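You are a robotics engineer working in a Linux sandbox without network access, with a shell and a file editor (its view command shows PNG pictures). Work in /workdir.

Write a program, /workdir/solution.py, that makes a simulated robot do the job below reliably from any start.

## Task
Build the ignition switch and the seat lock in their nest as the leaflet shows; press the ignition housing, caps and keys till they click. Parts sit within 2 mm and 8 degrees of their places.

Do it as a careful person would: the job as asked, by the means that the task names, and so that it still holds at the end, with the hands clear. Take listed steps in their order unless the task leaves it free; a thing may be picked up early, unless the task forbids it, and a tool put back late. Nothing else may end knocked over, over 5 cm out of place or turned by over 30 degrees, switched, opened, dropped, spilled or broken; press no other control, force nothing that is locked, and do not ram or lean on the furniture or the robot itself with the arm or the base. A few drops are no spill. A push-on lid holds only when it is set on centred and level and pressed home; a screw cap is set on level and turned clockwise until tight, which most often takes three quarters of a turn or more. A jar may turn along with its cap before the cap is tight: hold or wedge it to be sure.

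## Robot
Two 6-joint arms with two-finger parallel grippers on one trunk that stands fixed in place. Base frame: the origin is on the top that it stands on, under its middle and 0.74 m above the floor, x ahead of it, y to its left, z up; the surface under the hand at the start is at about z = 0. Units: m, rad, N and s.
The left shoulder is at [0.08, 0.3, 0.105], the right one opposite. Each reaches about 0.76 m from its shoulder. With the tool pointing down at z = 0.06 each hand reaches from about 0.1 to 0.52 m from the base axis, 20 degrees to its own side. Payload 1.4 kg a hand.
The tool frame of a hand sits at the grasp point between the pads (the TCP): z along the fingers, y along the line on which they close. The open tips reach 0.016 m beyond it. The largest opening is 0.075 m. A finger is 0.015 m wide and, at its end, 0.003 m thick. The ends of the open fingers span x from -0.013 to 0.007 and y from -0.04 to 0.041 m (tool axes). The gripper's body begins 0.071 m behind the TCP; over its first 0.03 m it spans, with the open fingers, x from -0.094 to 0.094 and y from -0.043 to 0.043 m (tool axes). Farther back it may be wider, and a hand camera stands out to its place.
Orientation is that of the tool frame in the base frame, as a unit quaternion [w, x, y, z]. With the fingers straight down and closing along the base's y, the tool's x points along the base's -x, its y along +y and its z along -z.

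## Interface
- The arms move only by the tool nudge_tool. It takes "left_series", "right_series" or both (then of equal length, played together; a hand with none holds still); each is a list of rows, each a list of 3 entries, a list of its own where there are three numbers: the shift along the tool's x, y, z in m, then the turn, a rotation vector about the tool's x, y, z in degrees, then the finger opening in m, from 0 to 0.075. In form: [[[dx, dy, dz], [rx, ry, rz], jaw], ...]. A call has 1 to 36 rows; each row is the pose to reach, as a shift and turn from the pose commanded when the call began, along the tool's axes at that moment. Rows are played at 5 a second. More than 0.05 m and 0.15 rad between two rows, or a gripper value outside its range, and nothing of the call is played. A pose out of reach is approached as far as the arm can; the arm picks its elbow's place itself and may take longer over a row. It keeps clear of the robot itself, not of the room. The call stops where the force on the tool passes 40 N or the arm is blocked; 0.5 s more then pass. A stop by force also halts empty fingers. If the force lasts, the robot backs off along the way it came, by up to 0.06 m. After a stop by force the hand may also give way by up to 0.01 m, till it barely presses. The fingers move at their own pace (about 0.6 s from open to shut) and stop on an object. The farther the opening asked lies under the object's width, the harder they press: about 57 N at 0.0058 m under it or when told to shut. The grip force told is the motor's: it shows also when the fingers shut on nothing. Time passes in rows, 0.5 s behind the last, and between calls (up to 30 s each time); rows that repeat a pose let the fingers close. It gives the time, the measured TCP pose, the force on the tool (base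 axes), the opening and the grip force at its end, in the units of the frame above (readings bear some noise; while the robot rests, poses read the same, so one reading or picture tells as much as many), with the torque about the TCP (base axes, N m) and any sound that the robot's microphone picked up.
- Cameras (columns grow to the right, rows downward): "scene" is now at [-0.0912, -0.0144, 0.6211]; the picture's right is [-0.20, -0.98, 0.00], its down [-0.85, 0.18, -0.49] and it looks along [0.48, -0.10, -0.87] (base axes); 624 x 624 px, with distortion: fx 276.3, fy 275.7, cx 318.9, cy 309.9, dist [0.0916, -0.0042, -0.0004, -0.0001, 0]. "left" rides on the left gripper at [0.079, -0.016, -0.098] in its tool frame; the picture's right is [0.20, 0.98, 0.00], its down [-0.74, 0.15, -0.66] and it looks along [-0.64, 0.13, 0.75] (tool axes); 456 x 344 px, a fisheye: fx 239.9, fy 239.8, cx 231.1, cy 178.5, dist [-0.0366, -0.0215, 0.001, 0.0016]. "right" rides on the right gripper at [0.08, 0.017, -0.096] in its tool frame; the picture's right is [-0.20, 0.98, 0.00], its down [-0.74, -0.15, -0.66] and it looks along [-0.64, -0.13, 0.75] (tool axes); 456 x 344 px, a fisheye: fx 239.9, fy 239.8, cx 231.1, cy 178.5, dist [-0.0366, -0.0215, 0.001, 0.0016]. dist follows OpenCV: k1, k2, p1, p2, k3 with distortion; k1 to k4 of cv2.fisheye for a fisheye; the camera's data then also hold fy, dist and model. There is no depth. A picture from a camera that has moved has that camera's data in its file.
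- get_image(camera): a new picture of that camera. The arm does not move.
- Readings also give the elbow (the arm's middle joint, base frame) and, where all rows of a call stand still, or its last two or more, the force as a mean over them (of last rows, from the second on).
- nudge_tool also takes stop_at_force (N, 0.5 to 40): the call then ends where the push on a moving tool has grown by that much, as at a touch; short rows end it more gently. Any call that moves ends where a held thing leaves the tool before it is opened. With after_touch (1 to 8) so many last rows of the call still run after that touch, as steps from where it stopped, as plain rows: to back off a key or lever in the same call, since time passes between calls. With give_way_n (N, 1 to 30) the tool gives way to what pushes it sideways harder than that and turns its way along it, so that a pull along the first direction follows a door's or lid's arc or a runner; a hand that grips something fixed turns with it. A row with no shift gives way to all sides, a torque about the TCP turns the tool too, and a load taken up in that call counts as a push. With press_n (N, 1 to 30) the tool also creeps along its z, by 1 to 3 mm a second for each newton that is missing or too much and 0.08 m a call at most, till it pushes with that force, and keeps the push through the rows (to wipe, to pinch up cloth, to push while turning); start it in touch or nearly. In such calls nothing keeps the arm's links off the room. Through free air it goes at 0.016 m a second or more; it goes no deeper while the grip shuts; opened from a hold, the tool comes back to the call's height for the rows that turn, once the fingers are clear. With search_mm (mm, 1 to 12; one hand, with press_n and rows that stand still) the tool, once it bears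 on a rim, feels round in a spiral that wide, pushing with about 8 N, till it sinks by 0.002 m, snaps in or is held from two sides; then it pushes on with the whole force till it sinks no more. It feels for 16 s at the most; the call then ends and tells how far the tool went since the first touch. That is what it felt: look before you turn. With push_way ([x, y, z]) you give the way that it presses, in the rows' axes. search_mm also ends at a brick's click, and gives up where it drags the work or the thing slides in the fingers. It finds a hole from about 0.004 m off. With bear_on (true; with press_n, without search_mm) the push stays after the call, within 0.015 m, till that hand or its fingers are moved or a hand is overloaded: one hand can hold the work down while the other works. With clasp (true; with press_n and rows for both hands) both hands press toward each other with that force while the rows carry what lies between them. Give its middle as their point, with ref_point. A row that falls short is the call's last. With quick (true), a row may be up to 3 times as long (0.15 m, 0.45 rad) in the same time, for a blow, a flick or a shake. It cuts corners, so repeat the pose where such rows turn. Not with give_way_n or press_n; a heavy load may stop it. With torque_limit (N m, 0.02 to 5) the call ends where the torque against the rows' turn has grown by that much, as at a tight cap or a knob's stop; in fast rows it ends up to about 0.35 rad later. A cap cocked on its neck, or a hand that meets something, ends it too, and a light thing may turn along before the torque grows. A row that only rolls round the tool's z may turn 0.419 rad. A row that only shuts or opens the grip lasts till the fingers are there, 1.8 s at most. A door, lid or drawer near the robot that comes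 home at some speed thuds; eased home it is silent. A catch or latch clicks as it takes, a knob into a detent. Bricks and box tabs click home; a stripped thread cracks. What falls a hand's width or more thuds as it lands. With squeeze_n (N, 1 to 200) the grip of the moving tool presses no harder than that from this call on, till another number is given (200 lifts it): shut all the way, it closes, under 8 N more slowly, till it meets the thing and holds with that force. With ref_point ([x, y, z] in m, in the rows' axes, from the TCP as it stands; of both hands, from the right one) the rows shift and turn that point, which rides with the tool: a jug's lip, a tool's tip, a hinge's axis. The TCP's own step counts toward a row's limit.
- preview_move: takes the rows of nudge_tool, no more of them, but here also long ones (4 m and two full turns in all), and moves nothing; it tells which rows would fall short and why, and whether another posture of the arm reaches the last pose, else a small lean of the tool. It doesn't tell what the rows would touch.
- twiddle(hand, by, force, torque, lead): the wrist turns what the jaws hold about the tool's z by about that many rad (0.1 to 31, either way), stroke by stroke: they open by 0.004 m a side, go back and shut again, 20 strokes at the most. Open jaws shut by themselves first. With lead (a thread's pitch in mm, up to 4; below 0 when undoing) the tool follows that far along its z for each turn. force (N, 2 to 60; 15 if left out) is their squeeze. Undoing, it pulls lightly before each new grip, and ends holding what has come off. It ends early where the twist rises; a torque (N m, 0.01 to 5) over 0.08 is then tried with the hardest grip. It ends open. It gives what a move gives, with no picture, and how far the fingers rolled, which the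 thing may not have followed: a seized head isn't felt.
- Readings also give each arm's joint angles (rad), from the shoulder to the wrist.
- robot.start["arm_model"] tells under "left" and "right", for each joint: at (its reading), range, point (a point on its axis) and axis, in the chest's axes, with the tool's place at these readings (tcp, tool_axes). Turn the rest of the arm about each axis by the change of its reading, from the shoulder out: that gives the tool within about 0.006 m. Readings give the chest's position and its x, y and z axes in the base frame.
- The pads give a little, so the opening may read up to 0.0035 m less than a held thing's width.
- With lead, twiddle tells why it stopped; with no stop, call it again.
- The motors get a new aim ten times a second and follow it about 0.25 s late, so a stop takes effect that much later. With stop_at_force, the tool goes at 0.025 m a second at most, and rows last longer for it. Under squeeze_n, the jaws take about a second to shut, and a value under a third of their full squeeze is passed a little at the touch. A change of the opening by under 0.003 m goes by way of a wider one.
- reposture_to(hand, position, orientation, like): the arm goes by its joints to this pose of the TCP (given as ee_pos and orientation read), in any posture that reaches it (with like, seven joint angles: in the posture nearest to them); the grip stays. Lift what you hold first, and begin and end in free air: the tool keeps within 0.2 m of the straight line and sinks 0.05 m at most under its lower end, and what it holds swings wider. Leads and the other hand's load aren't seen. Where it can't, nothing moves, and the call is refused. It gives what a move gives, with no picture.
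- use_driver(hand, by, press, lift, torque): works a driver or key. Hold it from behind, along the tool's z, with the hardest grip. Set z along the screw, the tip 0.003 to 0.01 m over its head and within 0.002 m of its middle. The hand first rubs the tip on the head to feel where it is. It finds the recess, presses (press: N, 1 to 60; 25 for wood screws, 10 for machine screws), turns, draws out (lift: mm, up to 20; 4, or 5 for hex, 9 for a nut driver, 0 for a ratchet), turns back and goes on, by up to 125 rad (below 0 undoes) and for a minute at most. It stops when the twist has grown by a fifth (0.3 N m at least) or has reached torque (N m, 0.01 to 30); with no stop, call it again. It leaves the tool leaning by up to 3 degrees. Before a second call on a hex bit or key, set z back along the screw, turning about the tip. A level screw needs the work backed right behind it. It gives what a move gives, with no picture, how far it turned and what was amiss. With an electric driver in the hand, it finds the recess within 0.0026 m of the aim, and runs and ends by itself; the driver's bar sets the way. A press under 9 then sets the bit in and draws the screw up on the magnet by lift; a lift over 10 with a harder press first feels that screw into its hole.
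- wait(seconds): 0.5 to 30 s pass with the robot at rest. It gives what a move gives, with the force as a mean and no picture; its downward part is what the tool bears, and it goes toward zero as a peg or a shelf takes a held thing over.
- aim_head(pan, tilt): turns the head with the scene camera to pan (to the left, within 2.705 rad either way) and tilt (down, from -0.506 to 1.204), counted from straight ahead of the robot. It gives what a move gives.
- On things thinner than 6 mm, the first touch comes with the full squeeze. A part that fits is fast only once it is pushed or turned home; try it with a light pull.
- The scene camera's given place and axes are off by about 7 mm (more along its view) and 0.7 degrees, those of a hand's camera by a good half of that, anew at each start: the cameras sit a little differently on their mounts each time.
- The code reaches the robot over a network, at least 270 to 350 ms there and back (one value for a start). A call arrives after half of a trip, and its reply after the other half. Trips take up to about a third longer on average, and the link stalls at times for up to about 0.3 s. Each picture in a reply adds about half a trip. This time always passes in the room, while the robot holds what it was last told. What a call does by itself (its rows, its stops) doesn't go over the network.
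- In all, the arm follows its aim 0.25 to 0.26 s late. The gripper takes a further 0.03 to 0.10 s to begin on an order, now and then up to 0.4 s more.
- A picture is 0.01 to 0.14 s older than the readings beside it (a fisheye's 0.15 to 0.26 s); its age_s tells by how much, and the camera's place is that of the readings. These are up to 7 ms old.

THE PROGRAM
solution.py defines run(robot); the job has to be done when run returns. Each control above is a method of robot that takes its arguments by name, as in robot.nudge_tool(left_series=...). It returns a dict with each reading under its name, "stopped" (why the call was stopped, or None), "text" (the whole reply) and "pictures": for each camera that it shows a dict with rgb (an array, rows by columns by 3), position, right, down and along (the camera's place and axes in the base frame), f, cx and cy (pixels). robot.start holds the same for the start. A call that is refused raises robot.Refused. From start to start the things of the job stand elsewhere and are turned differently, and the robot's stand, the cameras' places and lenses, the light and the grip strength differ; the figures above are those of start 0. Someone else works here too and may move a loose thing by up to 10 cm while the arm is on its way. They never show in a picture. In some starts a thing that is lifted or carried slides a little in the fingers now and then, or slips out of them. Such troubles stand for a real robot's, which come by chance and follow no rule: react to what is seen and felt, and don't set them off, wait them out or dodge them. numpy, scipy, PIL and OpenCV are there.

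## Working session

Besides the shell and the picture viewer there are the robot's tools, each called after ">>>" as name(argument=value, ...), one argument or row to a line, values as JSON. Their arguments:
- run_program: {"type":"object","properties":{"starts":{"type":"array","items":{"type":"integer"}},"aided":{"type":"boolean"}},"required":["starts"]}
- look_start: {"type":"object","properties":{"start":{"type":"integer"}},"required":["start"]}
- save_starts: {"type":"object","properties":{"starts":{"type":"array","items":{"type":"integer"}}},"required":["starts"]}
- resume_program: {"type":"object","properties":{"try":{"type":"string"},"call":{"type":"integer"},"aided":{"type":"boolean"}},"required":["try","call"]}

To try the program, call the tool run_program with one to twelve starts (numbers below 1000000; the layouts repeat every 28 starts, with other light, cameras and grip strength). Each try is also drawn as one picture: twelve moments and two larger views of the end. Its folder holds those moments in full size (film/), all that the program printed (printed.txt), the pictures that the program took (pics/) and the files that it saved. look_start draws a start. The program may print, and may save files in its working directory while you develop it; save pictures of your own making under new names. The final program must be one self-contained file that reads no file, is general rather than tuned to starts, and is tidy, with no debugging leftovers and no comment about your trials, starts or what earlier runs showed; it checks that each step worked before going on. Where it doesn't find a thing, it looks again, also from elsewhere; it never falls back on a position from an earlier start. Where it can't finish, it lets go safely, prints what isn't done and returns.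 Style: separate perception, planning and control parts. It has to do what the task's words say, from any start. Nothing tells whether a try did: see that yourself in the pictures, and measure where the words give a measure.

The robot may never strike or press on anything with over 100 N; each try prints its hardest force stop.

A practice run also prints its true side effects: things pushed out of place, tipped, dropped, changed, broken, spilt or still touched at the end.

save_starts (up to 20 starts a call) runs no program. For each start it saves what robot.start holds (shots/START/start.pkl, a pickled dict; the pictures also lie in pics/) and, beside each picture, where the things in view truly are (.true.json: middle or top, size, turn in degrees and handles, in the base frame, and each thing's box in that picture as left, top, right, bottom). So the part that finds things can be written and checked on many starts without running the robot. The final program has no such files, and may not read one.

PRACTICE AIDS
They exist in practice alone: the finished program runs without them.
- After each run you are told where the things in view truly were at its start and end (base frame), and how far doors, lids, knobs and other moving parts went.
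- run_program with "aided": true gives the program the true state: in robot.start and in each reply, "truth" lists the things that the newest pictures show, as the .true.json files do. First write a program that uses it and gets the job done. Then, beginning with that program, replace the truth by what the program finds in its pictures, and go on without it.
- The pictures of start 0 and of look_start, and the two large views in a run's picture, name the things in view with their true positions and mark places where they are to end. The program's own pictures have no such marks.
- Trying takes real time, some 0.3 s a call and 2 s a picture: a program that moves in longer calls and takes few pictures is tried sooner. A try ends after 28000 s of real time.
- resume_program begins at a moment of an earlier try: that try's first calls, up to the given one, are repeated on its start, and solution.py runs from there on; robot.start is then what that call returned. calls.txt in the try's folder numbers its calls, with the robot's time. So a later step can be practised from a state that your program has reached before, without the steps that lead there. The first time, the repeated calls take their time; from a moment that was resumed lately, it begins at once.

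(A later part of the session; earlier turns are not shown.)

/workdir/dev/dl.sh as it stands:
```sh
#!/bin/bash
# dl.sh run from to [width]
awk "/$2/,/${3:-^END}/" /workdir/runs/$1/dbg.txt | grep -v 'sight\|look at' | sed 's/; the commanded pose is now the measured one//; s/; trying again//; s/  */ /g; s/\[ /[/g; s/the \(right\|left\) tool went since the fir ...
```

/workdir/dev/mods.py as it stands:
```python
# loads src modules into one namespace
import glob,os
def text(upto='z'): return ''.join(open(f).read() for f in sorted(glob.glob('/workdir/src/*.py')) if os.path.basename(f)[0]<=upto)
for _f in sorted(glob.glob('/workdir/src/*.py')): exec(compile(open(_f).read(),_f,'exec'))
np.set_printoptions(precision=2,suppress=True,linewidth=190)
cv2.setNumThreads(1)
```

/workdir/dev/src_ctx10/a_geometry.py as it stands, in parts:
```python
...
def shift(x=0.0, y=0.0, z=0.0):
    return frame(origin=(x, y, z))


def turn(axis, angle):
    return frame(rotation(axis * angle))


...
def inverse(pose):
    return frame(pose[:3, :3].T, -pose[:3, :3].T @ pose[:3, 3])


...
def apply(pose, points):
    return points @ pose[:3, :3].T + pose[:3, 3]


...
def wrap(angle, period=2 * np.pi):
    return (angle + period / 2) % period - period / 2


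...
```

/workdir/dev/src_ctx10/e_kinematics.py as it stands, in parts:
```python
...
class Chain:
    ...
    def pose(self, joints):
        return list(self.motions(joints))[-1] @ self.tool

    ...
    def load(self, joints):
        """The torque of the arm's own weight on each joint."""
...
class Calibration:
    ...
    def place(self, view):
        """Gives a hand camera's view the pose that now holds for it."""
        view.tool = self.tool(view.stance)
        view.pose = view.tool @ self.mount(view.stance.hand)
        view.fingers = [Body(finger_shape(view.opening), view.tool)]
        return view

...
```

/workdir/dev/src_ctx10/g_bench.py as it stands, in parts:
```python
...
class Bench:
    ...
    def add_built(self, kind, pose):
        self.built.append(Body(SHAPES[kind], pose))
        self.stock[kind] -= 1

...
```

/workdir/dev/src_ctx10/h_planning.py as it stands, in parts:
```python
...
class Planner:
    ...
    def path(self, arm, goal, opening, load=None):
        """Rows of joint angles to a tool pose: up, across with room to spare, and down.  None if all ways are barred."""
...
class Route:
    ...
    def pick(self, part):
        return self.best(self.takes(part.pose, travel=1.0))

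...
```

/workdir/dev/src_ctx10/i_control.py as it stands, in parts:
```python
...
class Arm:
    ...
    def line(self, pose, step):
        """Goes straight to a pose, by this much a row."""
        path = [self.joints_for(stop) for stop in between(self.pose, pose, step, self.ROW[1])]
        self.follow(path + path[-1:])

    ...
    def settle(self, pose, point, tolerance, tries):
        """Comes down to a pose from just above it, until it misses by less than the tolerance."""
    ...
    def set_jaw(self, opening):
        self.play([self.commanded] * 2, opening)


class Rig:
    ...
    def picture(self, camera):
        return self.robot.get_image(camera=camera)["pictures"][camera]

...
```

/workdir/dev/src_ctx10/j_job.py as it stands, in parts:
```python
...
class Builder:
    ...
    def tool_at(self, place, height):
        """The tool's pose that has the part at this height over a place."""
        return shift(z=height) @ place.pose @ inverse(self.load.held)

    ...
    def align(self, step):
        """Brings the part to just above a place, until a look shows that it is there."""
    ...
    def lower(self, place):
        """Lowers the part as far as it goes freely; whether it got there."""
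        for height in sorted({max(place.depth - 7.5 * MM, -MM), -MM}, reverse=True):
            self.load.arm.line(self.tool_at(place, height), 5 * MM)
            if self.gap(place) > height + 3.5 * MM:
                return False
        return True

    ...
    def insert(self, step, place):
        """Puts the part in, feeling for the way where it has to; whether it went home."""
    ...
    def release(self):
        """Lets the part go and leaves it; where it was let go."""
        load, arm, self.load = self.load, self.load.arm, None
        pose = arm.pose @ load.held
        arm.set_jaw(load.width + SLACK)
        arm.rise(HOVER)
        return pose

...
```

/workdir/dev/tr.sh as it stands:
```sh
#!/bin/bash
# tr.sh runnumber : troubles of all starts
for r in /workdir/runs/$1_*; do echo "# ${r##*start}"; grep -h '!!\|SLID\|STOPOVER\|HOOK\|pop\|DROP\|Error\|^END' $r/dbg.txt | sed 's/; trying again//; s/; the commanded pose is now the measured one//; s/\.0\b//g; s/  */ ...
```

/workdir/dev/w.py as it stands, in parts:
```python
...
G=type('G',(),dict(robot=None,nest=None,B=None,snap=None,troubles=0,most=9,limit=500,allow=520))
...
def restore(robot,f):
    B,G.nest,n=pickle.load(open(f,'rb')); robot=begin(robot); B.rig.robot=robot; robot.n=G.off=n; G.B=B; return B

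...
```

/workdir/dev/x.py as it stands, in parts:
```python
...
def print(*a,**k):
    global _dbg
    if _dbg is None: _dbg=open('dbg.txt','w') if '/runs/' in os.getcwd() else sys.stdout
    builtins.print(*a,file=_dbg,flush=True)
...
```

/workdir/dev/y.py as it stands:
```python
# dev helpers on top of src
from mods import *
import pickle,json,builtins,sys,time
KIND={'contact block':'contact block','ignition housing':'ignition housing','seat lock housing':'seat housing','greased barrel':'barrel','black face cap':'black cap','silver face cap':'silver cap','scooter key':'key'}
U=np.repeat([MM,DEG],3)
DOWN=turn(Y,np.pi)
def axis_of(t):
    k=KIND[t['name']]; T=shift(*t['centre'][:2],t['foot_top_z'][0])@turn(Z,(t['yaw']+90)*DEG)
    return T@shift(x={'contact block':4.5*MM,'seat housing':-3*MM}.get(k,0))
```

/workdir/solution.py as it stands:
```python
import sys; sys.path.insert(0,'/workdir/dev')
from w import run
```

>>> run_program(
  starts=[1058,1061,1063,1064,1065,1066,1067,1068,1069,1070,1071,1072],
  aided=true,
)

```text
start 1058: the program ran to its end; ended at 422 s after 221 calls; force stops 1, the hardest at 40 N; side effects: none; picture: runs/036_start1058/film.png
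truly, at the start (base frame, m): contact block middle [0.485, 0.35, 0.01], turned 86.0 degrees; seat lock housing middle [0.429, 0.045, 0.015], turned 128.0 degrees; greased barrel middle [0.345, 0.249, 0.017], turned 146.0 degrees; greased barrel middle [0.44, 0.163, 0.017], turned -179.0 degrees; ignition housing middle [0.361, 0.143, 0.015], turned 121.0 degrees; black face cap middle [0.352, -0.028, 0.008], turned 119.0 degrees; silver face cap middle [0.211, -0.014, 0.008], turned -23.0 degrees; scooter key middle [0.333, -0.131, 0.031], turned -90.0 degrees; scooter key middle [0.333, -0.173, 0.031], turned -90.0 degrees; leaflet middle [0.604, 0.095, 0.133], turned -89.0 degrees; stock carton middle [0.66, -0.37, 0.045], turned -94.0 degrees; stock carton middle [0.65, 0.58, 0.045], turned -84.0 degrees
truly, at the end (base frame, m): contact block middle [0.293, 0.13, 0.016], turned -89.0 degrees; seat lock housing middle [0.301, 0.056, 0.021], turned -89.0 degrees; greased barrel middle [0.297, 0.13, 0.04], turned 88.0 degrees; greased barrel middle [0.298, 0.057, 0.026], turned 89.0 degrees; ignition housing middle [0.298, 0.13, 0.035], turned 91.0 degrees; black face cap middle [0.298, 0.13, 0.051], turned 120.0 degrees; silver face cap middle [0.298, 0.056, 0.037], turned 7.0 degrees; scooter key middle [0.297, 0.13, 0.056], turned 90.0 degrees; scooter key middle [0.299, 0.057, 0.042], turned -90.0 degrees; stock carton middle [0.66, -0.37, 0.045], turned -94.0 degrees

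start 1061: the program ran to its end; ended at 538 s after 271 calls; force stops 0; side effects: none; picture: runs/036_start1061/film.png
truly, at the start (base frame, m): contact block middle [0.4, -0.178, 0.01], turned -23.0 degrees; seat lock housing middle [0.146, -0.023, 0.015], turned 94.0 degrees; greased barrel middle [0.33, 0.165, 0.017], turned -161.0 degrees; greased barrel middle [0.34, 0.279, 0.017], turned -130.0 degrees; ignition housing middle [0.43, -0.029, 0.015], turned 58.0 degrees; black face cap middle [0.251, 0.175, 0.008], turned 75.0 degrees; silver face cap middle [0.416, -0.239, 0.008], turned 84.0 degrees; scooter key middle [0.333, -0.231, 0.031], turned -90.0 degrees; scooter key middle [0.333, -0.273, 0.031], turned -90.0 degrees; leaflet middle [0.592, -0.038, 0.133], turned -86.0 degrees; stock carton middle [0.65, 0.48, 0.045], turned -84.0 degrees; stock carton middle [0.66, -0.47, 0.045], turned -94.0 degrees
truly, at the end (base frame, m): contact block middle [0.294, 0.03, 0.016], turned -89.0 degrees; seat lock housing middle [0.301, -0.044, 0.021], turned -90.0 degrees; greased barrel middle [0.297, -0.044, 0.026], turned 89.0 degrees; ignition housing middle [0.298, 0.03, 0.035], turned 91.0 degrees; black face cap middle [0.298, 0.03, 0.051], turned 45.0 degrees; silver face cap middle [0.298, -0.044, 0.037], turned 128.0 degrees; scooter key middle [0.297, -0.044, 0.042], turned -90.0 degrees; scooter key middle [0.297, 0.03, 0.056], turned -90.0 degrees; stock carton middle [0.66, -0.47, 0.045], turned -94.0 degrees

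start 1063: the program ran to its end; ended at 490 s after 236 calls; force stops 0; side effects: none; picture: runs/036_start1063/film.png
truly, at the start (base frame, m): contact block middle [0.448, 0.425, 0.01], turned -98.0 degrees; seat lock housing middle [0.339, -0.098, 0.015], turned 83.0 degrees; greased barrel middle [0.477, 0.316, 0.017], turned 26.0 degrees; greased barrel middle [0.256, 0.223, 0.017], turned -71.0 degrees; ignition housing middle [0.193, 0.147, 0.015], turned 148.0 degrees; black face cap middle [0.36, 0.198, 0.008], turned -9.0 degrees; silver face cap middle [0.172, -0.232, 0.008], turned -157.0 degrees; scooter key middle [0.333, -0.181, 0.031], turned -90.0 degrees; scooter key middle [0.333, -0.223, 0.031], turned -90.0 degrees; leaflet middle [0.559, 0.068, 0.133], turned -82.0 degrees; stock carton middle [0.66, -0.42, 0.045], turned -94.0 degrees; stock carton middle [0.65, 0.53, 0.045], turned -84.0 degrees
truly, at the end (base frame, m): contact block middle [0.294, 0.08, 0.016], turned -90.0 degrees; seat lock housing middle [0.301, 0.006, 0.021], turned -91.0 degrees; greased barrel middle [0.297, 0.006, 0.026], turned 91.0 degrees; ignition housing middle [0.298, 0.08, 0.035], turned 89.0 degrees; black face cap middle [0.298, 0.08, 0.051], turned -39.0 degrees; silver face cap middle [0.298, 0.006, 0.037], turned -142.0 degrees; scooter key middle [0.297, 0.006, 0.042], turned -91.0 degrees; scooter key middle [0.299, 0.079, 0.056], turned 89.0 degrees; stock carton middle [0.66, -0.42, 0.045], turned -94.0 degrees

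start 1064: the program ran to its end; ended at 690 s after 348 calls; force stops 0; side effects: none; picture: runs/036_start1064/film.png
truly, at the start (base frame, m): contact block middle [0.387, -0.18, 0.01], turned 18.0 degrees; seat lock housing middle [0.256, -0.431, 0.015], turned -177.0 degrees; greased barrel middle [0.188, 0.0, 0.017], turned 46.0 degrees; greased barrel middle [0.369, -0.058, 0.017], turned 121.0 degrees; ignition housing middle [0.177, 0.218, 0.015], turned -167.0 degrees; black face cap middle [0.34, 0.027, 0.008], turned 103.0 degrees; silver face cap middle [0.324, -0.226, 0.008], turned 14.0 degrees; scooter key middle [0.333, -0.331, 0.031], turned -90.0 degrees; scooter key middle [0.333, -0.373, 0.031], turned -90.0 degrees; stock carton middle [0.65, 0.38, 0.045], turned -84.0 degrees; leaflet middle [0.585, -0.039, 0.133], turned -90.0 degrees; stock carton middle [0.66, -0.57, 0.045], turned -94.0 degrees
truly, at the end (base frame, m): contact block middle [0.294, -0.07, 0.016], turned -90.0 degrees; seat lock housing middle [0.301, -0.144, 0.021], turned -90.0 degrees; greased barrel middle [0.298, -0.144, 0.026], turned 90.0 degrees; ignition housing middle [0.298, -0.07, 0.035], turned 90.0 degrees; black face cap middle [0.298, -0.07, 0.051], turned 147.0 degrees; silver face cap middle [0.298, -0.144, 0.037], turned 29.0 degrees; scooter key middle [0.297, -0.07, 0.056], turned -91.0 degrees; scooter key middle [0.298, -0.144, 0.042], turned -90.0 degrees; stock carton middle [0.65, 0.38, 0.045], turned -84.0 degrees

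start 1065: the program ran to its end; ended at 427 s after 232 calls; force stops 0; side effects: none; picture: runs/036_start1065/film.png
truly, at the start (base frame, m): contact block middle [0.371, -0.154, 0.01], turned -11.0 degrees; seat lock housing middle [0.413, 0.061, 0.015], turned -157.0 degrees; greased barrel middle [0.304, 0.293, 0.017], turned 76.0 degrees; greased barrel middle [0.458, 0.24, 0.017], turned -153.0 degrees; ignition housing middle [0.297, 0.123, 0.015], turned 72.0 degrees; black face cap middle [0.298, 0.202, 0.008], turned -147.0 degrees; silver face cap middle [0.183, 0.077, 0.008], turned -50.0 degrees; scooter key middle [0.333, -0.281, 0.031], turned -90.0 degrees; scooter key middle [0.333, -0.323, 0.031], turned -90.0 degrees; stock carton middle [0.65, 0.43, 0.045], turned -84.0 degrees; leaflet middle [0.592, -0.029, 0.133], turned -99.0 degrees; stock carton middle [0.66, -0.52, 0.045], turned -94.0 degrees
truly, at the end (base frame, m): contact block middle [0.293, -0.02, 0.016], turned -90.0 degrees; seat lock housing middle [0.301, -0.094, 0.021], turned -90.0 degrees; greased barrel middle [0.298, -0.094, 0.026], turned -89.0 degrees; ignition housing middle [0.298, -0.02, 0.035], turned 91.0 degrees; black face cap middle [0.298, -0.02, 0.051], turned -147.0 degrees; silver face cap middle [0.298, -0.094, 0.037], turned -80.0 degrees; scooter key middle [0.297, -0.019, 0.056], turned -90.0 degrees; scooter key middle [0.297, -0.094, 0.042], turned -91.0 degrees; stock carton middle [0.65, 0.43, 0.045], turned -84.0 degrees

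start 1066: the program ran to its end; ended at 770 s after 374 calls; force stops 0; side effects: none; picture: runs/036_start1066/film.png
truly, at the start (base frame, m): contact block middle [0.128, -0.039, 0.01], turned 64.0 degrees; seat lock housing middle [0.37, -0.18, 0.015], turned -51.0 degrees; greased barrel middle [0.014, 0.177, 0.017], turned -120.0 degrees; greased barrel middle [0.389, 0.05, 0.017], turned 139.0 degrees; ignition housing middle [0.165, 0.129, 0.015], turned 80.0 degrees; black face cap middle [0.278, -0.111, 0.008], turned -128.0 degrees; silver face cap middle [0.271, 0.152, 0.008], turned 87.0 degrees; scooter key middle [0.283, -0.231, 0.031], turned -90.0 degrees; scooter key middle [0.283, -0.273, 0.031], turned -90.0 degrees; stock carton middle [0.6, 0.48, 0.045], turned -84.0 degrees; stock carton middle [0.61, -0.47, 0.045], turned -94.0 degrees; leaflet middle [0.549, 0.045, 0.133], turned -85.0 degrees
truly, at the end (base frame, m): contact block middle [0.244, 0.03, 0.016], turned -90.0 degrees; seat lock housing middle [0.251, -0.044, 0.021], turned -89.0 degrees; greased barrel middle [0.249, 0.03, 0.04], turned 83.0 degrees; ignition housing middle [0.248, 0.03, 0.035], turned 90.0 degrees; black face cap middle [0.248, 0.03, 0.051], turned -143.0 degrees; silver face cap middle [0.248, -0.044, 0.037], turned 57.0 degrees; scooter key middle [0.247, -0.044, 0.042], turned -91.0 degrees; scooter key middle [0.249, 0.03, 0.056], turned 90.0 degrees; stock carton middle [0.6, 0.48, 0.045], turned -84.0 degrees; stock carton middle [0.61, -0.47, 0.045], turned -94.0 degrees

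start 1067: the program ran to its end; ended at 539 s after 265 calls; force stops 0; side effects: none; picture: runs/036_start1067/film.png
truly, at the start (base frame, m): contact block middle [0.287, 0.284, 0.01], turned 173.0 degrees; seat lock housing middle [0.166, 0.048, 0.015], turned -179.0 degrees; greased barrel middle [0.336, 0.079, 0.017], turned 47.0 degrees; greased barrel middle [0.315, 0.192, 0.017], turned -34.0 degrees; ignition housing middle [0.198, 0.107, 0.015], turned -29.0 degrees; black face cap middle [0.399, -0.028, 0.008], turned 63.0 degrees; silver face cap middle [0.436, 0.115, 0.008], turned -92.0 degrees; scooter key middle [0.333, -0.281, 0.031], turned -90.0 degrees; scooter key middle [0.333, -0.323, 0.031], turned -90.0 degrees; stock carton middle [0.65, 0.43, 0.045], turned -84.0 degrees; leaflet middle [0.585, 0.004, 0.133], turned -88.0 degrees; stock carton middle [0.66, -0.52, 0.045], turned -94.0 degrees
truly, at the end (base frame, m): contact block middle [0.293, -0.02, 0.016], turned -90.0 degrees; seat lock housing middle [0.301, -0.094, 0.021], turned -88.0 degrees; greased barrel middle [0.298, -0.02, 0.04], turned -92.0 degrees; ignition housing middle [0.298, -0.02, 0.035], turned -90.0 degrees; black face cap middle [0.298, -0.02, 0.051], turned 48.0 degrees; silver face cap middle [0.298, -0.094, 0.037], turned 12.0 degrees; scooter key middle [0.298, -0.02, 0.056], turned -91.0 degrees; scooter key middle [0.297, -0.094, 0.042], turned -91.0 degrees; stock carton middle [0.65, 0.43, 0.045], turned -84.0 degrees

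start 1068: the program ran to its end; ended at 490 s after 245 calls; force stops 0; side effects: none; picture: runs/036_start1068/film.png
truly, at the start (base frame, m): contact block middle [0.227, 0.129, 0.01], turned 43.0 degrees; seat lock housing middle [0.356, 0.103, 0.015], turned -157.0 degrees; greased barrel middle [0.134, -0.07, 0.017], turned 54.0 degrees; greased barrel middle [0.397, 0.216, 0.017], turned -166.0 degrees; ignition housing middle [0.285, 0.32, 0.015], turned -119.0 degrees; black face cap middle [0.343, -0.206, 0.008], turned 158.0 degrees; silver face cap middle [0.135, -0.009, 0.008], turned 30.0 degrees; scooter key middle [0.333, -0.281, 0.031], turned -90.0 degrees; scooter key middle [0.333, -0.323, 0.031], turned -90.0 degrees; stock carton middle [0.65, 0.43, 0.045], turned -84.0 degrees; leaflet middle [0.56, -0.016, 0.133], turned -96.0 degrees; stock carton middle [0.66, -0.52, 0.045], turned -94.0 degrees
truly, at the end (base frame, m): contact block middle [0.294, -0.02, 0.016], turned -89.0 degrees; seat lock housing middle [0.301, -0.094, 0.021], turned -89.0 degrees; greased barrel middle [0.298, -0.02, 0.04], turned 86.0 degrees; greased barrel middle [0.298, -0.094, 0.026], turned -87.0 degrees; ignition housing middle [0.298, -0.02, 0.035], turned 90.0 degrees; black face cap middle [0.298, -0.02, 0.051], turned -172.0 degrees; silver face cap middle [0.298, -0.094, 0.037], turned 45.0 degrees; scooter key middle [0.297, -0.02, 0.056], turned -90.0 degrees; scooter key middle [0.297, -0.094, 0.042], turned -90.0 degrees; stock carton middle [0.65, 0.43, 0.045], turned -84.0 degrees

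start 1069: the program ran to its end; ended at 516 s after 261 calls; force stops 0; side effects: none; picture: runs/036_start1069/film.png
truly, at the start (base frame, m): contact block middle [0.378, -0.264, 0.01], turned -165.0 degrees; seat lock housing middle [0.174, -0.127, 0.015], turned 11.0 degrees; greased barrel middle [0.354, 0.017, 0.017], turned 121.0 degrees; greased barrel middle [0.432, 0.209, 0.017], turned 61.0 degrees; ignition housing middle [0.092, -0.066, 0.015], turned 175.0 degrees; black face cap middle [0.14, 0.038, 0.008], turned 42.0 degrees; silver face cap middle [0.398, -0.066, 0.008], turned -31.0 degrees; scooter key middle [0.333, -0.331, 0.031], turned -90.0 degrees; scooter key middle [0.333, -0.373, 0.031], turned -90.0 degrees; leaflet middle [0.597, -0.167, 0.133], turned -94.0 degrees; stock carton middle [0.65, 0.38, 0.045], turned -84.0 degrees; stock carton middle [0.66, -0.57, 0.045], turned -94.0 degrees
truly, at the end (base frame, m): contact block middle [0.293, -0.07, 0.016], turned -91.0 degrees; seat lock housing middle [0.301, -0.144, 0.021], turned -89.0 degrees; greased barrel middle [0.298, -0.07, 0.04], turned 91.0 degrees; greased barrel middle [0.298, -0.144, 0.026], turned 89.0 degrees; ignition housing middle [0.298, -0.07, 0.035], turned 91.0 degrees; black face cap middle [0.298, -0.07, 0.051], turned -93.0 degrees; silver face cap middle [0.298, -0.144, 0.037], turned -46.0 degrees; scooter key middle [0.297, -0.07, 0.056], turned -90.0 degrees; scooter key middle [0.297, -0.144, 0.042], turned -90.0 degrees; stock carton middle [0.65, 0.38, 0.045], turned -84.0 degrees

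start 1070: the program ran to its end; ended at 483 s after 237 calls; force stops 0; side effects: none; picture: runs/036_start1070/film.png
truly, at the start (base frame, m): contact block middle [0.134, 0.078, 0.01], turned -177.0 degrees; seat lock housing middle [0.255, -0.213, 0.015], turned -14.0 degrees; greased barrel middle [0.376, 0.14, 0.017], turned -4.0 degrees; greased barrel middle [0.41, 0.043, 0.017], turned -101.0 degrees; ignition housing middle [0.238, 0.136, 0.015], turned 95.0 degrees; black face cap middle [0.348, -0.076, 0.008], turned 16.0 degrees; silver face cap middle [0.418, -0.048, 0.008], turned -149.0 degrees; scooter key middle [0.333, -0.181, 0.031], turned -90.0 degrees; scooter key middle [0.333, -0.223, 0.031], turned -90.0 degrees; leaflet middle [0.57, 0.113, 0.133], turned -95.0 degrees; stock carton middle [0.66, -0.42, 0.045], turned -94.0 degrees; stock carton middle [0.65, 0.53, 0.045], turned -84.0 degrees
truly, at the end (base frame, m): contact block middle [0.294, 0.08, 0.016], turned -90.0 degrees; seat lock housing middle [0.301, 0.006, 0.021], turned -90.0 degrees; greased barrel middle [0.298, 0.006, 0.026], turned -92.0 degrees; ignition housing middle [0.298, 0.08, 0.035], turned 91.0 degrees; black face cap middle [0.298, 0.08, 0.051], turned 105.0 degrees; silver face cap middle [0.298, 0.006, 0.037], turned -179.0 degrees; scooter key middle [0.298, 0.006, 0.042], turned -91.0 degrees; scooter key middle [0.299, 0.081, 0.056], turned 90.0 degrees; stock carton middle [0.66, -0.42, 0.045], turned -94.0 degrees

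start 1071: the program ran to its end; ended at 521 s after 253 calls; force stops 0; side effects: none; picture: runs/036_start1071/film.png
truly, at the start (base frame, m): contact block middle [0.468, 0.202, 0.01], turned 67.0 degrees; seat lock housing middle [0.319, -0.384, 0.015], turned -35.0 degrees; greased barrel middle [0.11, 0.031, 0.017], turned -136.0 degrees; greased barrel middle [0.34, 0.102, 0.017], turned -65.0 degrees; ignition housing middle [0.375, -0.183, 0.015], turned 54.0 degrees; black face cap middle [0.19, 0.292, 0.008], turned 78.0 degrees; silver face cap middle [0.189, 0.024, 0.008], turned 155.0 degrees; scooter key middle [0.333, -0.281, 0.031], turned -90.0 degrees; scooter key middle [0.333, -0.323, 0.031], turned -90.0 degrees; leaflet middle [0.54, -0.118, 0.133], turned -85.0 degrees; stock carton middle [0.65, 0.43, 0.045], turned -84.0 degrees; stock carton middle [0.66, -0.52, 0.045], turned -94.0 degrees
truly, at the end (base frame, m): contact block middle [0.293, -0.02, 0.016], turned -90.0 degrees; seat lock housing middle [0.301, -0.094, 0.021], turned -90.0 degrees; greased barrel middle [0.298, -0.094, 0.026], turned -90.0 degrees; greased barrel middle [0.298, -0.02, 0.04], turned -88.0 degrees; ignition housing middle [0.298, -0.02, 0.035], turned 89.0 degrees; black face cap middle [0.298, -0.02, 0.051], turned 49.0 degrees; silver face cap middle [0.298, -0.094, 0.037], turned 125.0 degrees; scooter key middle [0.297, -0.02, 0.056], turned -91.0 degrees; scooter key middle [0.297, -0.094, 0.042], turned -91.0 degrees; stock carton middle [0.65, 0.43, 0.045], turned -84.0 degrees

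start 1072: the program ran to its end; ended at 481 s after 241 calls; force stops 0; side effects: none; picture: runs/036_start1072/film.png
truly, at the start (base frame, m): contact block middle [0.241, 0.25, 0.01], turned -54.0 degrees; seat lock housing middle [0.386, -0.083, 0.015], turned 118.0 degrees; greased barrel middle [0.175, 0.099, 0.017], turned -24.0 degrees; greased barrel middle [0.179, 0.01, 0.017], turned -87.0 degrees; ignition housing middle [0.405, 0.064, 0.015], turned -44.0 degrees; black face cap middle [0.419, 0.18, 0.008], turned 178.0 degrees; silver face cap middle [0.357, 0.183, 0.008], turned -6.0 degrees; scooter key middle [0.333, -0.181, 0.031], turned -90.0 degrees; scooter key middle [0.333, -0.223, 0.031], turned -90.0 degrees; stock carton middle [0.66, -0.42, 0.045], turned -94.0 degrees; leaflet middle [0.603, 0.045, 0.133], turned -93.0 degrees; stock carton middle [0.65, 0.53, 0.045], turned -84.0 degrees
truly, at the end (base frame, m): contact block middle [0.294, 0.08, 0.016], turned -89.0 degrees; seat lock housing middle [0.301, 0.006, 0.021], turned -90.0 degrees; greased barrel middle [0.298, 0.08, 0.04], turned -94.0 degrees; ignition housing middle [0.298, 0.08, 0.035], turned -91.0 degrees; black face cap middle [0.298, 0.08, 0.051], turned 148.0 degrees; silver face cap middle [0.298, 0.006, 0.037], turned -36.0 degrees; scooter key middle [0.298, 0.007, 0.042], turned -90.0 degrees; scooter key middle [0.299, 0.08, 0.056], turned 90.0 degrees; stock carton middle [0.66, -0.42, 0.045], turned -94.0 degrees
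```

```bash
cd /workdir; dev/tr.sh 036
```

```text
# 1058
END 422s
# 1061
!! contact block: the contact block does not go home [59 156s]
END 538s
# 1063
!! contact block: the contact block does not go home [56 147s]
END 490s
# 1064
!! ignition housing: the part has slipped out [83 184s]
!! stopped in row 1 (left hand): the held thing left the tool [85 187s]
!! ignition housing: stopped in row 13 (left hand): the held thing left the tool [100 212s]
!! seat lock housing: the seat lock housing does not go home [165 353s]
!! seat lock housing: the seat lock housing does not go home [179 389s]
END 690s
# 1065
END 427s
# 1066
!! seat lock barrel: the seat lock barrel does not go home [199 410s]
!! seat lock barrel: the seat lock barrel does not go home [217 445s]
END 770s
# 1067
END 538s
# 1068
END 490s
# 1069
!! ignition housing: stopped in row 5 (right hand): the held thing left the tool [69 150s]
END 516s
# 1070
END 482s
# 1071
!! contact block: the contact block does not go home [61 157s]
END 520s
# 1072
END 481s
```

```bash
cd /workdir; dev/dl.sh 036_start1066 '== ignition barrel' '== black cap' 170
```

```text
== ignition barrel call 143 305s
survey ['nest', 'leaflet', 'barrel stand', 'key holder'] 2 [[-232, 175], [328, -368], [-192, 70]]
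 examine #149 [-192. 70.] d 139 black 0.26 silver 0.16 barrel 0.14 BLANK
 examine #149 [-232. 175.] d 99 barrel 0.78 silver 0.17 black 0.06 {err [0.4 -0.7 0.9] yaw 2 tilt 0/0}
 examine #151 [143. 51.] d 80 barrel 1.04 silver 0.32 black 0.20 {err [0.1 -0.5 0.2] yaw 1 tilt 0/0}
 grip left cost 0.7 lean 0 > 0 327s
 pinpoint #155 True 0.89 {err [1.5 0.8 -0.1] yaw 1 tilt 0/0}
 pinpoint #157 True 0.9 {err [1.5 0.9 -0.1] yaw 1 tilt 0/0}
 taken #160 open 13.3 0.81 [0.4 -0.5 -0. -0.4 0.1 1.5] {err [1.7 1.7 -0.2] yaw 2 tilt 1/4}
 in hand #163 0.79 [-0.1 -0.3 0.1 0.3 -0.4 -1.5] {err [0.7 -0.8 -1.6] yaw 3 tilt 1/3} T [1.5 -0.3 21.8]
 in hand #166 0.92 [0.1 0.4 -0.1 -0.2 0.1 -0. ] {err [0.7 -0.7 -1.1] yaw 4 tilt 0/3} T [1.6 0.1 22.3]
 aligned [0.8 0.3 25.9 0.1 -0.1 -0.1] 350s
 lowered True [1.2 -0.5 -0.2 -0. 0.2 0.2]
 inserted True [1.2 -0.5 -0.2 -0. 0.2 0.2] 354s
 in nest #171 0.97 True [-0. 0.1 0. -0.3 0.2 -7.5] {err [0. 0.2 0. ] yaw 0 tilt 0/0}
== seat lock barrel call 171 358s
 examine #173 [-234. 178.] d 90 barrel 0.88 silver 0.22 black 0.08 {err [-2.4 0.5 0.2] yaw 0 tilt 0/0}
 grip left cost 10.5 lean 0 > 0 364s
 pinpoint #176 True 0.9 {err [-2. 0.5 0.1] yaw 0 tilt 0/0}
 taken #179 open 13.3 0.68 [0.4 0.5 0.1 -0.3 0.5 7.5] {err [0.9 0.3 1.1] yaw 7 tilt 16/4}
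 in hand #182 0.55 [-0.3 0. 0.5 0.1 -0.3 -0. ] {err [3.9 1. -0.4] yaw 8 tilt 1/13} T [1.1 -3.2 26.7]
 in hand #186 0.58 [0.5 0.1 -0.4 -0. -0.1 -0. ] {err [3.8 1.6 -0.2] yaw 8 tilt 0/12} T [1. -3.1 26.5]
 in hand #190 0.59 [-0.1 -0.1 -0.1 0. -0.4 -0. ] {err [3.6 1.1 -0.2] yaw 8 tilt 0/12} T [1.2 -2.9 26.4]
 in hand #194 0.59 [-0.1 -0. 0.2 -0. 0.2 0. ] {err [3.2 1. -0.1] yaw 8 tilt 0/12} T [1.1 -2.5 26.7]
 in hand #196 0.56 [0.1 0.1 -0.1 -0.1 0.3 0. ] {err [3.5 1. -0.3] yaw 8 tilt 0/12} T [1.4 -2.7 26.5]
 aligned [0.5 0.1 25.7 0.3 0. -0.1] 402s
 lowered False [1.3 1.6 19.4 -0.1 -0.1 0.5]
 [198 408s] stopped in row 2 (left hand): it sank and bears again, or is held from two sides {'went': [0.002, 0.0005, -0.0099]}
 inserted False [3.7 1. 9.4 -1.4 -1.2 0.5] 410s
!! seat lock barrel: the seat lock barrel does not go home [199 410s]
 in hand #202 0.51 [0.2 0.1 -0.1 -0.1 0.7 1.5] {err [3.3 1.8 -0.6] yaw 7 tilt 1/11} T [1. -2.7 26.1]
 in hand #206 0.6 [-0.2 -0.1 0. 0.1 -1. -0. ] {err [3.4 1.2 -0.3] yaw 7 tilt 1/11} T [1.2 -2.7 26.4]
 in hand #210 0.61 [-0.3 -0.1 0.3 -0. -0. -0. ] {err [2.4 1.1 -0. ] yaw 7 tilt 0/11} T [0.6 -1.9 27. ]
 in hand #214 0.58 [0.2 0. -0.3 -0.1 0.2 -1.5] {err [3.5 1.4 -0.1] yaw 8 tilt 0/11} T [1.1 -2.9 26.6]
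 aligned [-0.6 1.5 24.9 0.2 0.2 1.5] 432s
 lowered False [-0.4 0.3 21.9 -0.3 0.1 0.4]
 [216 444s] stopped in row 2 (left hand): it sank and bears again, or is held from two sides {'went': [0.0035, 0.001, -0.014]}
 inserted False [4.7 2.6 8.1 0.8 -1.4 -0.1] 445s
!! seat lock barrel: the seat lock barrel does not go home [217 445s]
 in hand #220 0.62 [-0.2 -0.3 0.1 0.2 -0.3 3. ] {err [2.2 1. -1. ] yaw 5 tilt 1/11} T [0.9 -1.9 25.8]
 in hand #224 0.75 [0. 0.1 -0. 0.1 -0. -1.5] {err [2.7 0.2 -0.6] yaw 7 tilt 0/11} T [2.1 -1.8 26.3]
 in hand #228 0.75 [0. -0. 0. 0. -0. -0.] {err [2.8 0.5 -1. ] yaw 6 tilt 1/10} T [1.8 -2.1 25.8]
 in hand #232 0.73 [0. 0. -0.1 -0. -0.1 1.5] {err [2.8 0.8 -0.6] yaw 5 tilt 1/10} T [1.5 -2.2 26.1]
 aligned [-0.3 -0.2 2.3 0. 0. -1.5] 468s
 lowered True [-0.3 -0.7 -0.4 -0.2 0.1 0.2]
 examine #237 [-100. -101.] d 112 black 0.28 barrel 0.14 silver 0.13 BLANK
 examine #240 [-182. 27.] d 217 barrel 0.36 black 0.26 silver 0.17 BLANK
survey ['nest', 'leaflet', 'barrel stand', 'key holder'] 2 [[-97, -100], [330, -368], [-192, 70]]
 examine #244 [-97. -100.] d 108 barrel 0.66 silver 0.23 black 0.12 {err [-0.5 -2.1 -0.1] yaw 75 tilt 87/88}
 examine #247 [-88. -108.] d 20 barrel 0.71 silver 0.14 black 0.11 {err [-0.9 -1.2 -0.2] yaw 78 tilt 87/88}
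 grip right cost 7.8 lean -27 > 60 511s
 pinpoint #251 True 0.53 {err [-0.6 -0.5 -0.2] yaw 77 tilt 87/88}
 taken #254 open 13.1 0.49 [0.1 -0.2 0. -0.3 -0.6 -0. ] {err [-0.1 -1.4 -0.6] yaw 76 tilt 86/88}
 in hand #257 0.57 [-0.1 0.2 0.1 -1. -0.8 1.8] {err [-0.1 1. -0.5] yaw 2 tilt 2/2} T [11.7 -0.4 23.9]
 in hand #261 0.46 [0.3 0.1 -0.1 0. 0.4 -0.1] {err [0.2 1.1 -0.4] yaw 2 tilt 0/3} T [12.4 -0.6 23.6]
 in hand #264 0.48 [-0.4 -0.1 0.1 0.1 -0.8 -0.2] {err [0.8 0.8 0.7] yaw 2 tilt 1/3} T [13.1 -0.5 23.9]
 aligned [1. -0.2 17.7 0. -0.9 -0. ] 539s
 lowered True [1.1 0.3 -2.6 0.2 0. -0.2]
 inserted True [1.1 0.3 -2.6 0.2 0. -0.2] 543s
 in nest #269 0.88 False [0.1 -0.1 0.3 -0. 0.1 0. ] {err [0.1 -0.1 0.3] yaw 2 tilt 0/0}
 in nest #272 0.95 False [-0. -0.2 0.5 0.3 -0.4 -13.5] {err [-0.2 -0.2 0.5] yaw -12 tilt 0/0}
 in nest #275 0.95 False [0. -0.1 0.3 0.5 -0.3 15. ] {err [-0. -0.2 0.3] yaw 17 tilt 1/0}
 in nest #278 0.96 True [0.2 0.1 0.3 -0.5 0.8 -3. ] {err [0.5 0.3 0.3] yaw -1 tilt 1/0}
== black cap call 278 578s
```

```bash
cd /workdir; grep -n "40 N" runs/036_start1058/dbg.txt | cut -c1-250; grep -n "^==" runs/036_start1058/dbg.txt; for s in 1061 1063 1071; do dev/dl.sh 036_start$s '== contact block' '== ignition housing' 170 | grep -v examine; done
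```

```text
36:  [54 127s] stopped in row 2 (left hand): the force on the tool passed its limit at 40 N (the readings are from after the stop); the commanded pose is now the measured one {'the left tool went since the first touch': [0.0014, -0.0015, -0.004]}
13:== contact block call 24 56s
40:== ignition housing call 58 131s
54:== seat lock housing call 80 168s
68:== ignition barrel call 100 203s
82:== seat lock barrel call 119 232s
96:== black cap call 139 266s
108:== silver cap call 158 301s
120:== ignition key call 176 333s
134:== seat lock key call 197 376s
== contact block call 24 55s
 grip right cost 5.2 lean 20 > 20 111s
 pinpoint #44 True 0.86 {err [1.5 -1.1 0.3] yaw -0 tilt 0/0}
 taken #47 open 28.2 0.82 [0.3 0. 0.3 -0.3 -0. 0.3] {err [1.9 -0.2 -0.2] yaw -0 tilt 0/0}
 in hand #50 0.92 [0. -0. -0.1 0. -0.2 0.1] {err [0.4 0.9 -1.1] yaw 0 tilt 0/1} T [5.5 2.7 10.9]
 in hand #54 0.89 [-0.1 0. 0.1 -0. -0.2 0.2] {err [1. 1.5 -0.8] yaw -0 tilt 1/0} T [6.3 2.8 11. ]
 in hand #56 0.88 [-0. -0.1 0.1 0. -0. 0.2] {err [1.4 1.5 -1.1] yaw -0 tilt 0/0} T [6.4 3.1 10.7]
 aligned [0.1 0.5 8.4 0.2 -0.1 0. ] 136s
 lowered False [-0.5 -0.8 4.6 0. 0.1 -0. ]
 [58 155s] {'went': [0.0014, 0.0017, -0.0031]}
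 inserted False [-0.1 0.4 3.4 -0.3 -0.4 0.2] 156s
!! contact block: the contact block does not go home [59 156s]
 in hand #62 0.88 [0. -0.1 0.1 0.1 0.1 -0.2] {err [-0.3 -0.5 -0.1] yaw -1 tilt 0/0} T [5.5 2.8 11. ]
 in hand #66 0.87 [0. 0.1 -0.1 -0. 0.1 -0.1] {err [-0.9 -0.2 -0.4] yaw -0 tilt 0/0} T [5.6 2.3 10.6]
 in hand #68 0.86 [0. -0. 0. -0. -0. -0.] {err [-1.2 -0.4 -0.2] yaw -0 tilt 0/0} T [5.5 1.9 10.9]
 aligned [-0.4 -0.1 2.3 0.1 -0.1 0.1] 169s
 lowered True [-0.1 -0.2 1. 0.1 -0. 0. ]
 grip left cost 0.5 lean -0 > 0 191s
 pinpoint #80 True 0.87 {err [-1.6 -1. -0.9] yaw -0 tilt 0/0}
 taken #83 open 37.7 0.8 [0.2 -0.6 0.1 0.1 -0.1 0.3] {err [-1.4 -1. -1.2] yaw 1 tilt 1/0}
 in hand #86 0.95 [-0.1 0. 0. -0. 0.1 0.1] {err [-0.4 -0. -0.5] yaw 0 tilt 0/0} T [-0.3 0.5 13. ]
 in hand #88 0.88 [-0.1 -0.1 0. 0. -0.1 0.7] {err [-0.4 -0.2 -1.1] yaw 0 tilt 0/1} T [-0.1 0.5 12.4]
 aligned [0.2 -0.3 9.4 -0.2 -0. -0.8] 210s
 lowered True [0.4 0.2 -0.1 0. 0. 0.1]
 inserted True [0.4 0.2 -0.1 0. 0. 0.1] 213s
 in nest #92 0.94 True [0.4 0.2 -0.9 0.1 0.7 0.2] {err [-0.1 0.1 -1.4] yaw -1 tilt 1/0}
== ignition housing call 92 216s
== contact block call 24 56s
 grip left cost 1.1 lean -10 > -10 102s
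 pinpoint #43 True 0.91 {err [1.8 2.3 -0.3] yaw 1 tilt 0/0}
 taken #46 open 38.0 0.87 [0.3 -2. -0.1 0.5 0.3 -1.4] {err [2.4 0.6 -0.4] yaw 0 tilt 1/0}
 in hand #49 0.96 [-0. -0.1 0. 0. 0. -0.5] {err [0.6 0.4 -0.5] yaw -1 tilt 0/1} T [-0.6 -0.4 15.2]
 in hand #53 0.92 [-0.1 0. 0. -0. 0.1 -0. ] {err [0.1 -0.1 -1. ] yaw -0 tilt 0/0} T [-0.1 0.2 14.8]
 aligned [0.7 0.9 8.5 0.1 -0.1 -0.1] 126s
 lowered False [0.2 1. 5. 0.1 -0.1 -0.2]
 [55 146s] {'went': [0.0003, 0.0002, 0.0001]}
 inserted False [0.8 2.1 6.8 -0.2 -0.7 -0.2] 147s
!! contact block: the contact block does not go home [56 147s]
 in hand #59 0.95 [0.1 -0.1 0. 0. 0.1 0.2] {err [-0.3 0.3 0.5] yaw -1 tilt 0/0} T [-0.1 0.3 15.6]
 in hand #63 0.92 [-0.1 0. 0.1 0. -0.2 0. ] {err [0.4 0.2 0.5] yaw -1 tilt 0/0} T [-0.1 -0.3 15.7]
 aligned [0.1 -0.9 8. -0.2 0.1 0.1] 156s
 lowered True [0.6 0.4 -0.1 0.1 0.1 0.1]
 inserted True [0.6 0.4 -0.1 0.1 0.1 0.1] 158s
 in nest #67 0.95 True [0.5 0.3 -1.2 -0.1 0.5 0.7] {err [-0.1 0.2 -1.6] yaw -0 tilt 1/0}
== ignition housing call 67 162s
== contact block call 24 58s
 grip left cost 0.8 lean -10 > -10 104s
 pinpoint #44 True 0.95 {err [1.9 0.3 -0.4] yaw -0 tilt 0/0}
 taken #47 open 37.7 0.93 [0.5 -0.2 0.2 -0. 0.4 -0.8] {err [1.8 0.6 -0.6] yaw -1 tilt 0/0}
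 in hand #50 0.97 [-0. -0. -0.1 0. 0.3 -0.1] {err [1. -0.5 -1.2] yaw -1 tilt 1/1} T [1. -0.6 12.8]
 in hand #54 0.9 [-0. 0. 0. 0. -0.1 -0.1] {err [0.1 -0.2 -1. ] yaw -1 tilt 0/1} T [0.7 0.4 12.9]
 in hand #58 0.91 [-0.1 -0. 0. 0. -0.2 0.3] {err [0.6 -0.3 -1.3] yaw -1 tilt 0/1} T [0.8 -0.2 12.7]
 aligned [-0.8 -0.4 9.2 -0.4 0.1 -0.6] 136s
 lowered False [1. -0.7 2.9 -0.6 -0.2 0.3]
 [60 156s] {'went': [0.0, 0.0003, 0.0]}
 inserted False [0.6 0.7 3.4 -1.3 -0.4 0.8] 157s
!! contact block: the contact block does not go home [61 157s]
 in hand #64 0.9 [0.1 0. 0.3 0. 0.2 -0.3] {err [-0.3 0.6 0.7] yaw -1 tilt 1/0} T [1.2 0.4 12.5]
 in hand #68 0.92 [-0. -0.1 -0.1 -0. 0.2 0.1] {err [0. 0.9 0.4] yaw -0 tilt 0/1} T [1. 0. 12.1]
 aligned [-0.3 -0.2 7.9 0. 0. -0.3] 167s
 lowered True [-0.1 0.1 0.8 0. 0. 0.4]
 inserted True [-0.1 0.1 0.8 0. 0. 0.4] 170s
 in nest #72 0.95 True [0.5 0.1 -0.3 0.2 0.6 -0. ] {err [-0.1 0.1 -0.8] yaw -0 tilt 1/0}
== ignition housing call 72 173s
```

```bash
cd /workdir; cat dev/resume.py; cat dev/rec.py | head -60; ls runs/036_start1072/c*.pkl; grep "^==" runs/036_start1072/dbg.txt
```

```text
import sys
run,n,step=sys.argv[1],int(sys.argv[2]),int(sys.argv[3]); extra=sys.argv[4] if len(sys.argv)>4 else 'pass'; last=sys.argv[5] if len(sys.argv)>5 else ''
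open('/workdir/solution.py','w').write(f'''import sys; sys.path.insert(0,'/workdir/dev')
import w, numpy as np
def run(robot):
    B=w.restore(robot,'/workdir/runs/{run}/c{n}.pkl'); G=w.G; B.misgrips=0
    {extra}
    try:
        for step in w.STEPS[{step}:{last}]: B.build(step)
        w.check(B,'done'); B.withdraw(step)
    except w.Abort: print('ABORTED')
    except Exception as e: w.log(w.traceback.format_exc()); print('CRASH',repr(e)[:100])
''')
# logging wrapper round the robot (dev only)
import pickle,time,builtins,numpy as np
import os
class Chunks:
    def __init__(s,name): s.name=name; s.k=0; s.f=open(name+'.pk','wb')
    def write(s,b):
        if s.f.tell()+len(b)>35e6: s.k+=1; s.f=open('%s%d.pk'%(s.name,s.k),'wb')
        s.f.write(b); s.f.flush()
    def flush(s): pass
def items(run,name,loader=pickle.load):
    k=0
    while os.path.exists(p:=f'/workdir/runs/{run}/{name}{k or ""}.pk'):
        k+=1
        with open(p,'rb') as f:
            while True:
                try: x=loader(f)
                except Exception: break
                yield x
class Rec:
    def __init__(s,robot):
        s.r=robot; s.start=robot.start; s.Refused=robot.Refused; s.log=[]; s.truth=robot.start.get('truth'); s.n=0; s.npic=0; s.f=Chunks('log'); s.dump('start',{},robot.start)
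    def dump(s,name,kw,r):
        s.f.write(pickle.dumps((name,kw,dict(r))))
    def __getattr__(s,name):
        f=getattr(s.r,name)
        def g(**kw):
            r=f(**kw); s.n+=1; s.dump(name,kw,r)
            if r.get('truth'): s.truth=r['truth']
            known=('stopped','text','clock','pictures','truth','chest','head pan','taken','_ee_pos','_orientation','_force','_wrist_torque','_opening','_joint angles','_elbow','_mean force','joints allow','stops so far')
            extra={k:v for k,v in r.items() if not any(w in k for w in known)}
            if r['stopped'] or extra: print('  [%d %.0fs]'%(s.n,r.get('clock',0)),r['stopped'] or '',extra or '')
            return r
        return g
def read(run): return list(items(run,'log'))
runs/036_start1072/c106.pkl
runs/036_start1072/c127.pkl
runs/036_start1072/c148.pkl
runs/036_start1072/c166.pkl
runs/036_start1072/c186.pkl
runs/036_start1072/c220.pkl
runs/036_start1072/c24.pkl
runs/036_start1072/c61.pkl
runs/036_start1072/c81.pkl
== contact block call 24 57s
== ignition housing call 61 140s
== seat lock housing call 81 176s
== ignition barrel call 106 223s
== seat lock barrel call 127 264s
== black cap call 148 299s
== silver cap call 166 333s
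== ignition key call 186 369s
== seat lock key call 220 436s
```

```bash
cd /workdir; cat > solution.py <<'E'
import sys; sys.path.insert(0,'/workdir/dev')
import w, numpy as np
from w import *
def run(robot):
    B=w.restore(robot,'/workdir/runs/036_start1072/c106.pkl'); G=w.G
    def tr(tag):
        B.rig.picture(arm.hand); print(tag,[(t['name'][:7],round(t['centre'][2]*1e3,1),t['yaw']) for t in G.robot.truth if ('barrel' in t['name'] or 'block' in t['name'] or 'seat' in t['name']) and abs(t['centre'][0]-.298)<.01])
    for step in STEPS[3:5]:
        G.step=step; G.limit=1e9
        B.pick(step); arm=B.load.arm; place=B.align(step); B.lower(place); tr('low')
        deep=place._replace(pose=shift(z=-(place.pose[2,3]-step.home[2,3])+0.3*MM)@place.pose); B.lower(deep); tr('deep')
        for a in (6,12,18,-6,-12,-18):
            arm.line(B.tool_at(deep._replace(pose=deep.pose@turn(Z,a*DEG)),-MM),5*MM); tr(a)
        B.release(); tr('free'); B.bench.add_built(step.kind,step.home)
E
```

```text
(no output)
```

>>> resume_program(
  try="036_start1072",
  call=106,
  aided=true,
)

```text
start 1072: the program ran to its end; ended at 332 s after 75 calls; force stops 0; side effects: none; picture: runs/037_start1072/film.png
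truly, at the start (base frame, m): contact block middle [0.241, 0.25, 0.01], turned -54.0 degrees; seat lock housing middle [0.386, -0.083, 0.015], turned 118.0 degrees; greased barrel middle [0.175, 0.099, 0.017], turned -24.0 degrees; greased barrel middle [0.179, 0.01, 0.017], turned -87.0 degrees; ignition housing middle [0.405, 0.064, 0.015], turned -44.0 degrees; black face cap middle [0.419, 0.18, 0.008], turned 178.0 degrees; silver face cap middle [0.357, 0.183, 0.008], turned -6.0 degrees; scooter key middle [0.333, -0.181, 0.031], turned -90.0 degrees; scooter key middle [0.333, -0.223, 0.031], turned -90.0 degrees; stock carton middle [0.66, -0.42, 0.045], turned -94.0 degrees; leaflet middle [0.603, 0.045, 0.133], turned -93.0 degrees; stock carton middle [0.65, 0.53, 0.045], turned -84.0 degrees
truly, at the end (base frame, m): contact block middle [0.293, 0.08, 0.016], turned -89.0 degrees; seat lock housing middle [0.301, 0.006, 0.021], turned -91.0 degrees; greased barrel middle [0.298, 0.006, 0.026], turned -91.0 degrees; greased barrel middle [0.298, 0.08, 0.042], turned -111.0 degrees; ignition housing middle [0.298, 0.08, 0.035], turned -92.0 degrees; black face cap middle [0.419, 0.18, 0.008], turned 178.0 degrees; silver face cap middle [0.357, 0.183, 0.008], turned -6.0 degrees; scooter key middle [0.333, -0.181, 0.031], turned -90.0 degrees; scooter key middle [0.333, -0.223, 0.031], turned -90.0 degrees; leaflet middle [0.603, 0.045, 0.133], turned -93.0 degrees; stock carton middle [0.66, -0.42, 0.045], turned -94.0 degrees
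low [('contact', 16.0, -89.0), ('seat lo', 21.0, -90.0), ('greased', 43.0, -93.0)]
deep [('contact', 16.0, -89.0), ('seat lo', 21.0, -90.0), ('greased', 43.0, -93.0)]
6 [('contact', 16.0, -89.0), ('seat lo', 21.0, -90.0), ('greased', 43.0, -87.0)]
12 [('contact', 16.0, -89.0), ('seat lo', 21.0, -90.0), ('greased', 43.0, -81.0)]
18 [('contact', 16.0, -89.0), ('seat lo', 21.0, -90.0), ('greased', 43.0, -75.0)]
-6 [('contact', 16.0, -90.0), ('seat lo', 21.0, -90.0), ('greased', 43.0, -99.0)]
-12 [('contact', 16.0, -90.0), ('seat lo', 21.0, -90.0), ('greased', 43.0, -105.0)]
-18 [('contact', 16.0, -90.0), ('seat lo', 21.0, -90.0), ('greased', 43.0, -111.0)]
free [('contact', 16.0, -89.0), ('seat lo', 21.0, -90.0), ('greased', 42.0, -111.0)]
low [('contact', 16.0, -89.0), ('seat lo', 21.0, -90.0), ('greased', 29.0, -90.0), ('greased', 42.0, -111.0)]
deep [('contact', 16.0, -89.0), ('seat lo', 21.0, -91.0), ('greased', 28.0, -90.0), ('greased', 42.0, -111.0)]
6 [('contact', 16.0, -89.0), ('seat lo', 21.0, -89.0), ('greased', 28.0, -84.0), ('greased', 42.0, -111.0)]
12 [('contact', 16.0, -89.0), ('seat lo', 21.0, -89.0), ('greased', 28.0, -78.0), ('greased', 42.0, -111.0)]
18 [('contact', 16.0, -89.0), ('seat lo', 21.0, -89.0), ('greased', 28.0, -73.0), ('greased', 42.0, -111.0)]
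-6 [('contact', 16.0, -89.0), ('seat lo', 21.0, -91.0), ('greased', 28.0, -96.0), ('greased', 42.0, -111.0)]
-12 [('contact', 16.0, -89.0), ('seat lo', 21.0, -91.0), ('greased', 28.0, -102.0), ('greased', 42.0, -111.0)]
-18 [('contact', 16.0, -89.0), ('seat lo', 21.0, -92.0), ('greased', 28.0, -108.0), ('greased', 42.0, -111.0)]
free [('contact', 16.0, -89.0), ('seat lo', 21.0, -91.0), ('greased', 26.0, -91.0), ('greased', 42.0, -111.0)]
```

```bash
cd /workdir; cat > solution.py <<'E'
import sys; sys.path.insert(0,'/workdir/dev')
import w, numpy as np
from w import *
def run(robot):
    B=w.restore(robot,'/workdir/runs/036_start1072/c106.pkl'); G=w.G
    def tr():
        B.rig.picture(arm.hand); return [(round(t['centre'][2]*1e3,1),round(wrap(t['yaw']-90,180))) for t in G.robot.truth if 'barrel' in t['name'] and np.linalg.norm(apply(G.nest,np.array(t['centre']))[:2]-step.home[:2,3])<.01][0]
    for step in STEPS[3:5]:
        G.step=step; G.limit=1e9
        B.pick(step); arm=B.load.arm; place=B.align(step); B.lower(place); low=arm.pose; print('low',tr(),(inverse(B.load.held)@shift(z=.016))[:3,3]/MM)
        about=lambda a:step.home@turn(Z,a*DEG)@inverse(step.home)
        for a in (6,8,10,12,14,17,-7,-9,-11,-13,-16):
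            now=tr()[1]; cur=arm.pose
            arm.line(shift(z=4*MM)@cur,5*MM); arm.line(about(a-now)@shift(z=4*MM)@cur,5*MM); b=tr()
            arm.set_jaw(.025); c=tr(); print(a,b,c)
            arm.settle(about(c[1])@shift(z=MM)@low,np.zeros(3),MM,2); arm.set_jaw(0)
        B.release(); B.bench.add_built(step.kind,step.home)
E
```

```text
(no output)
```

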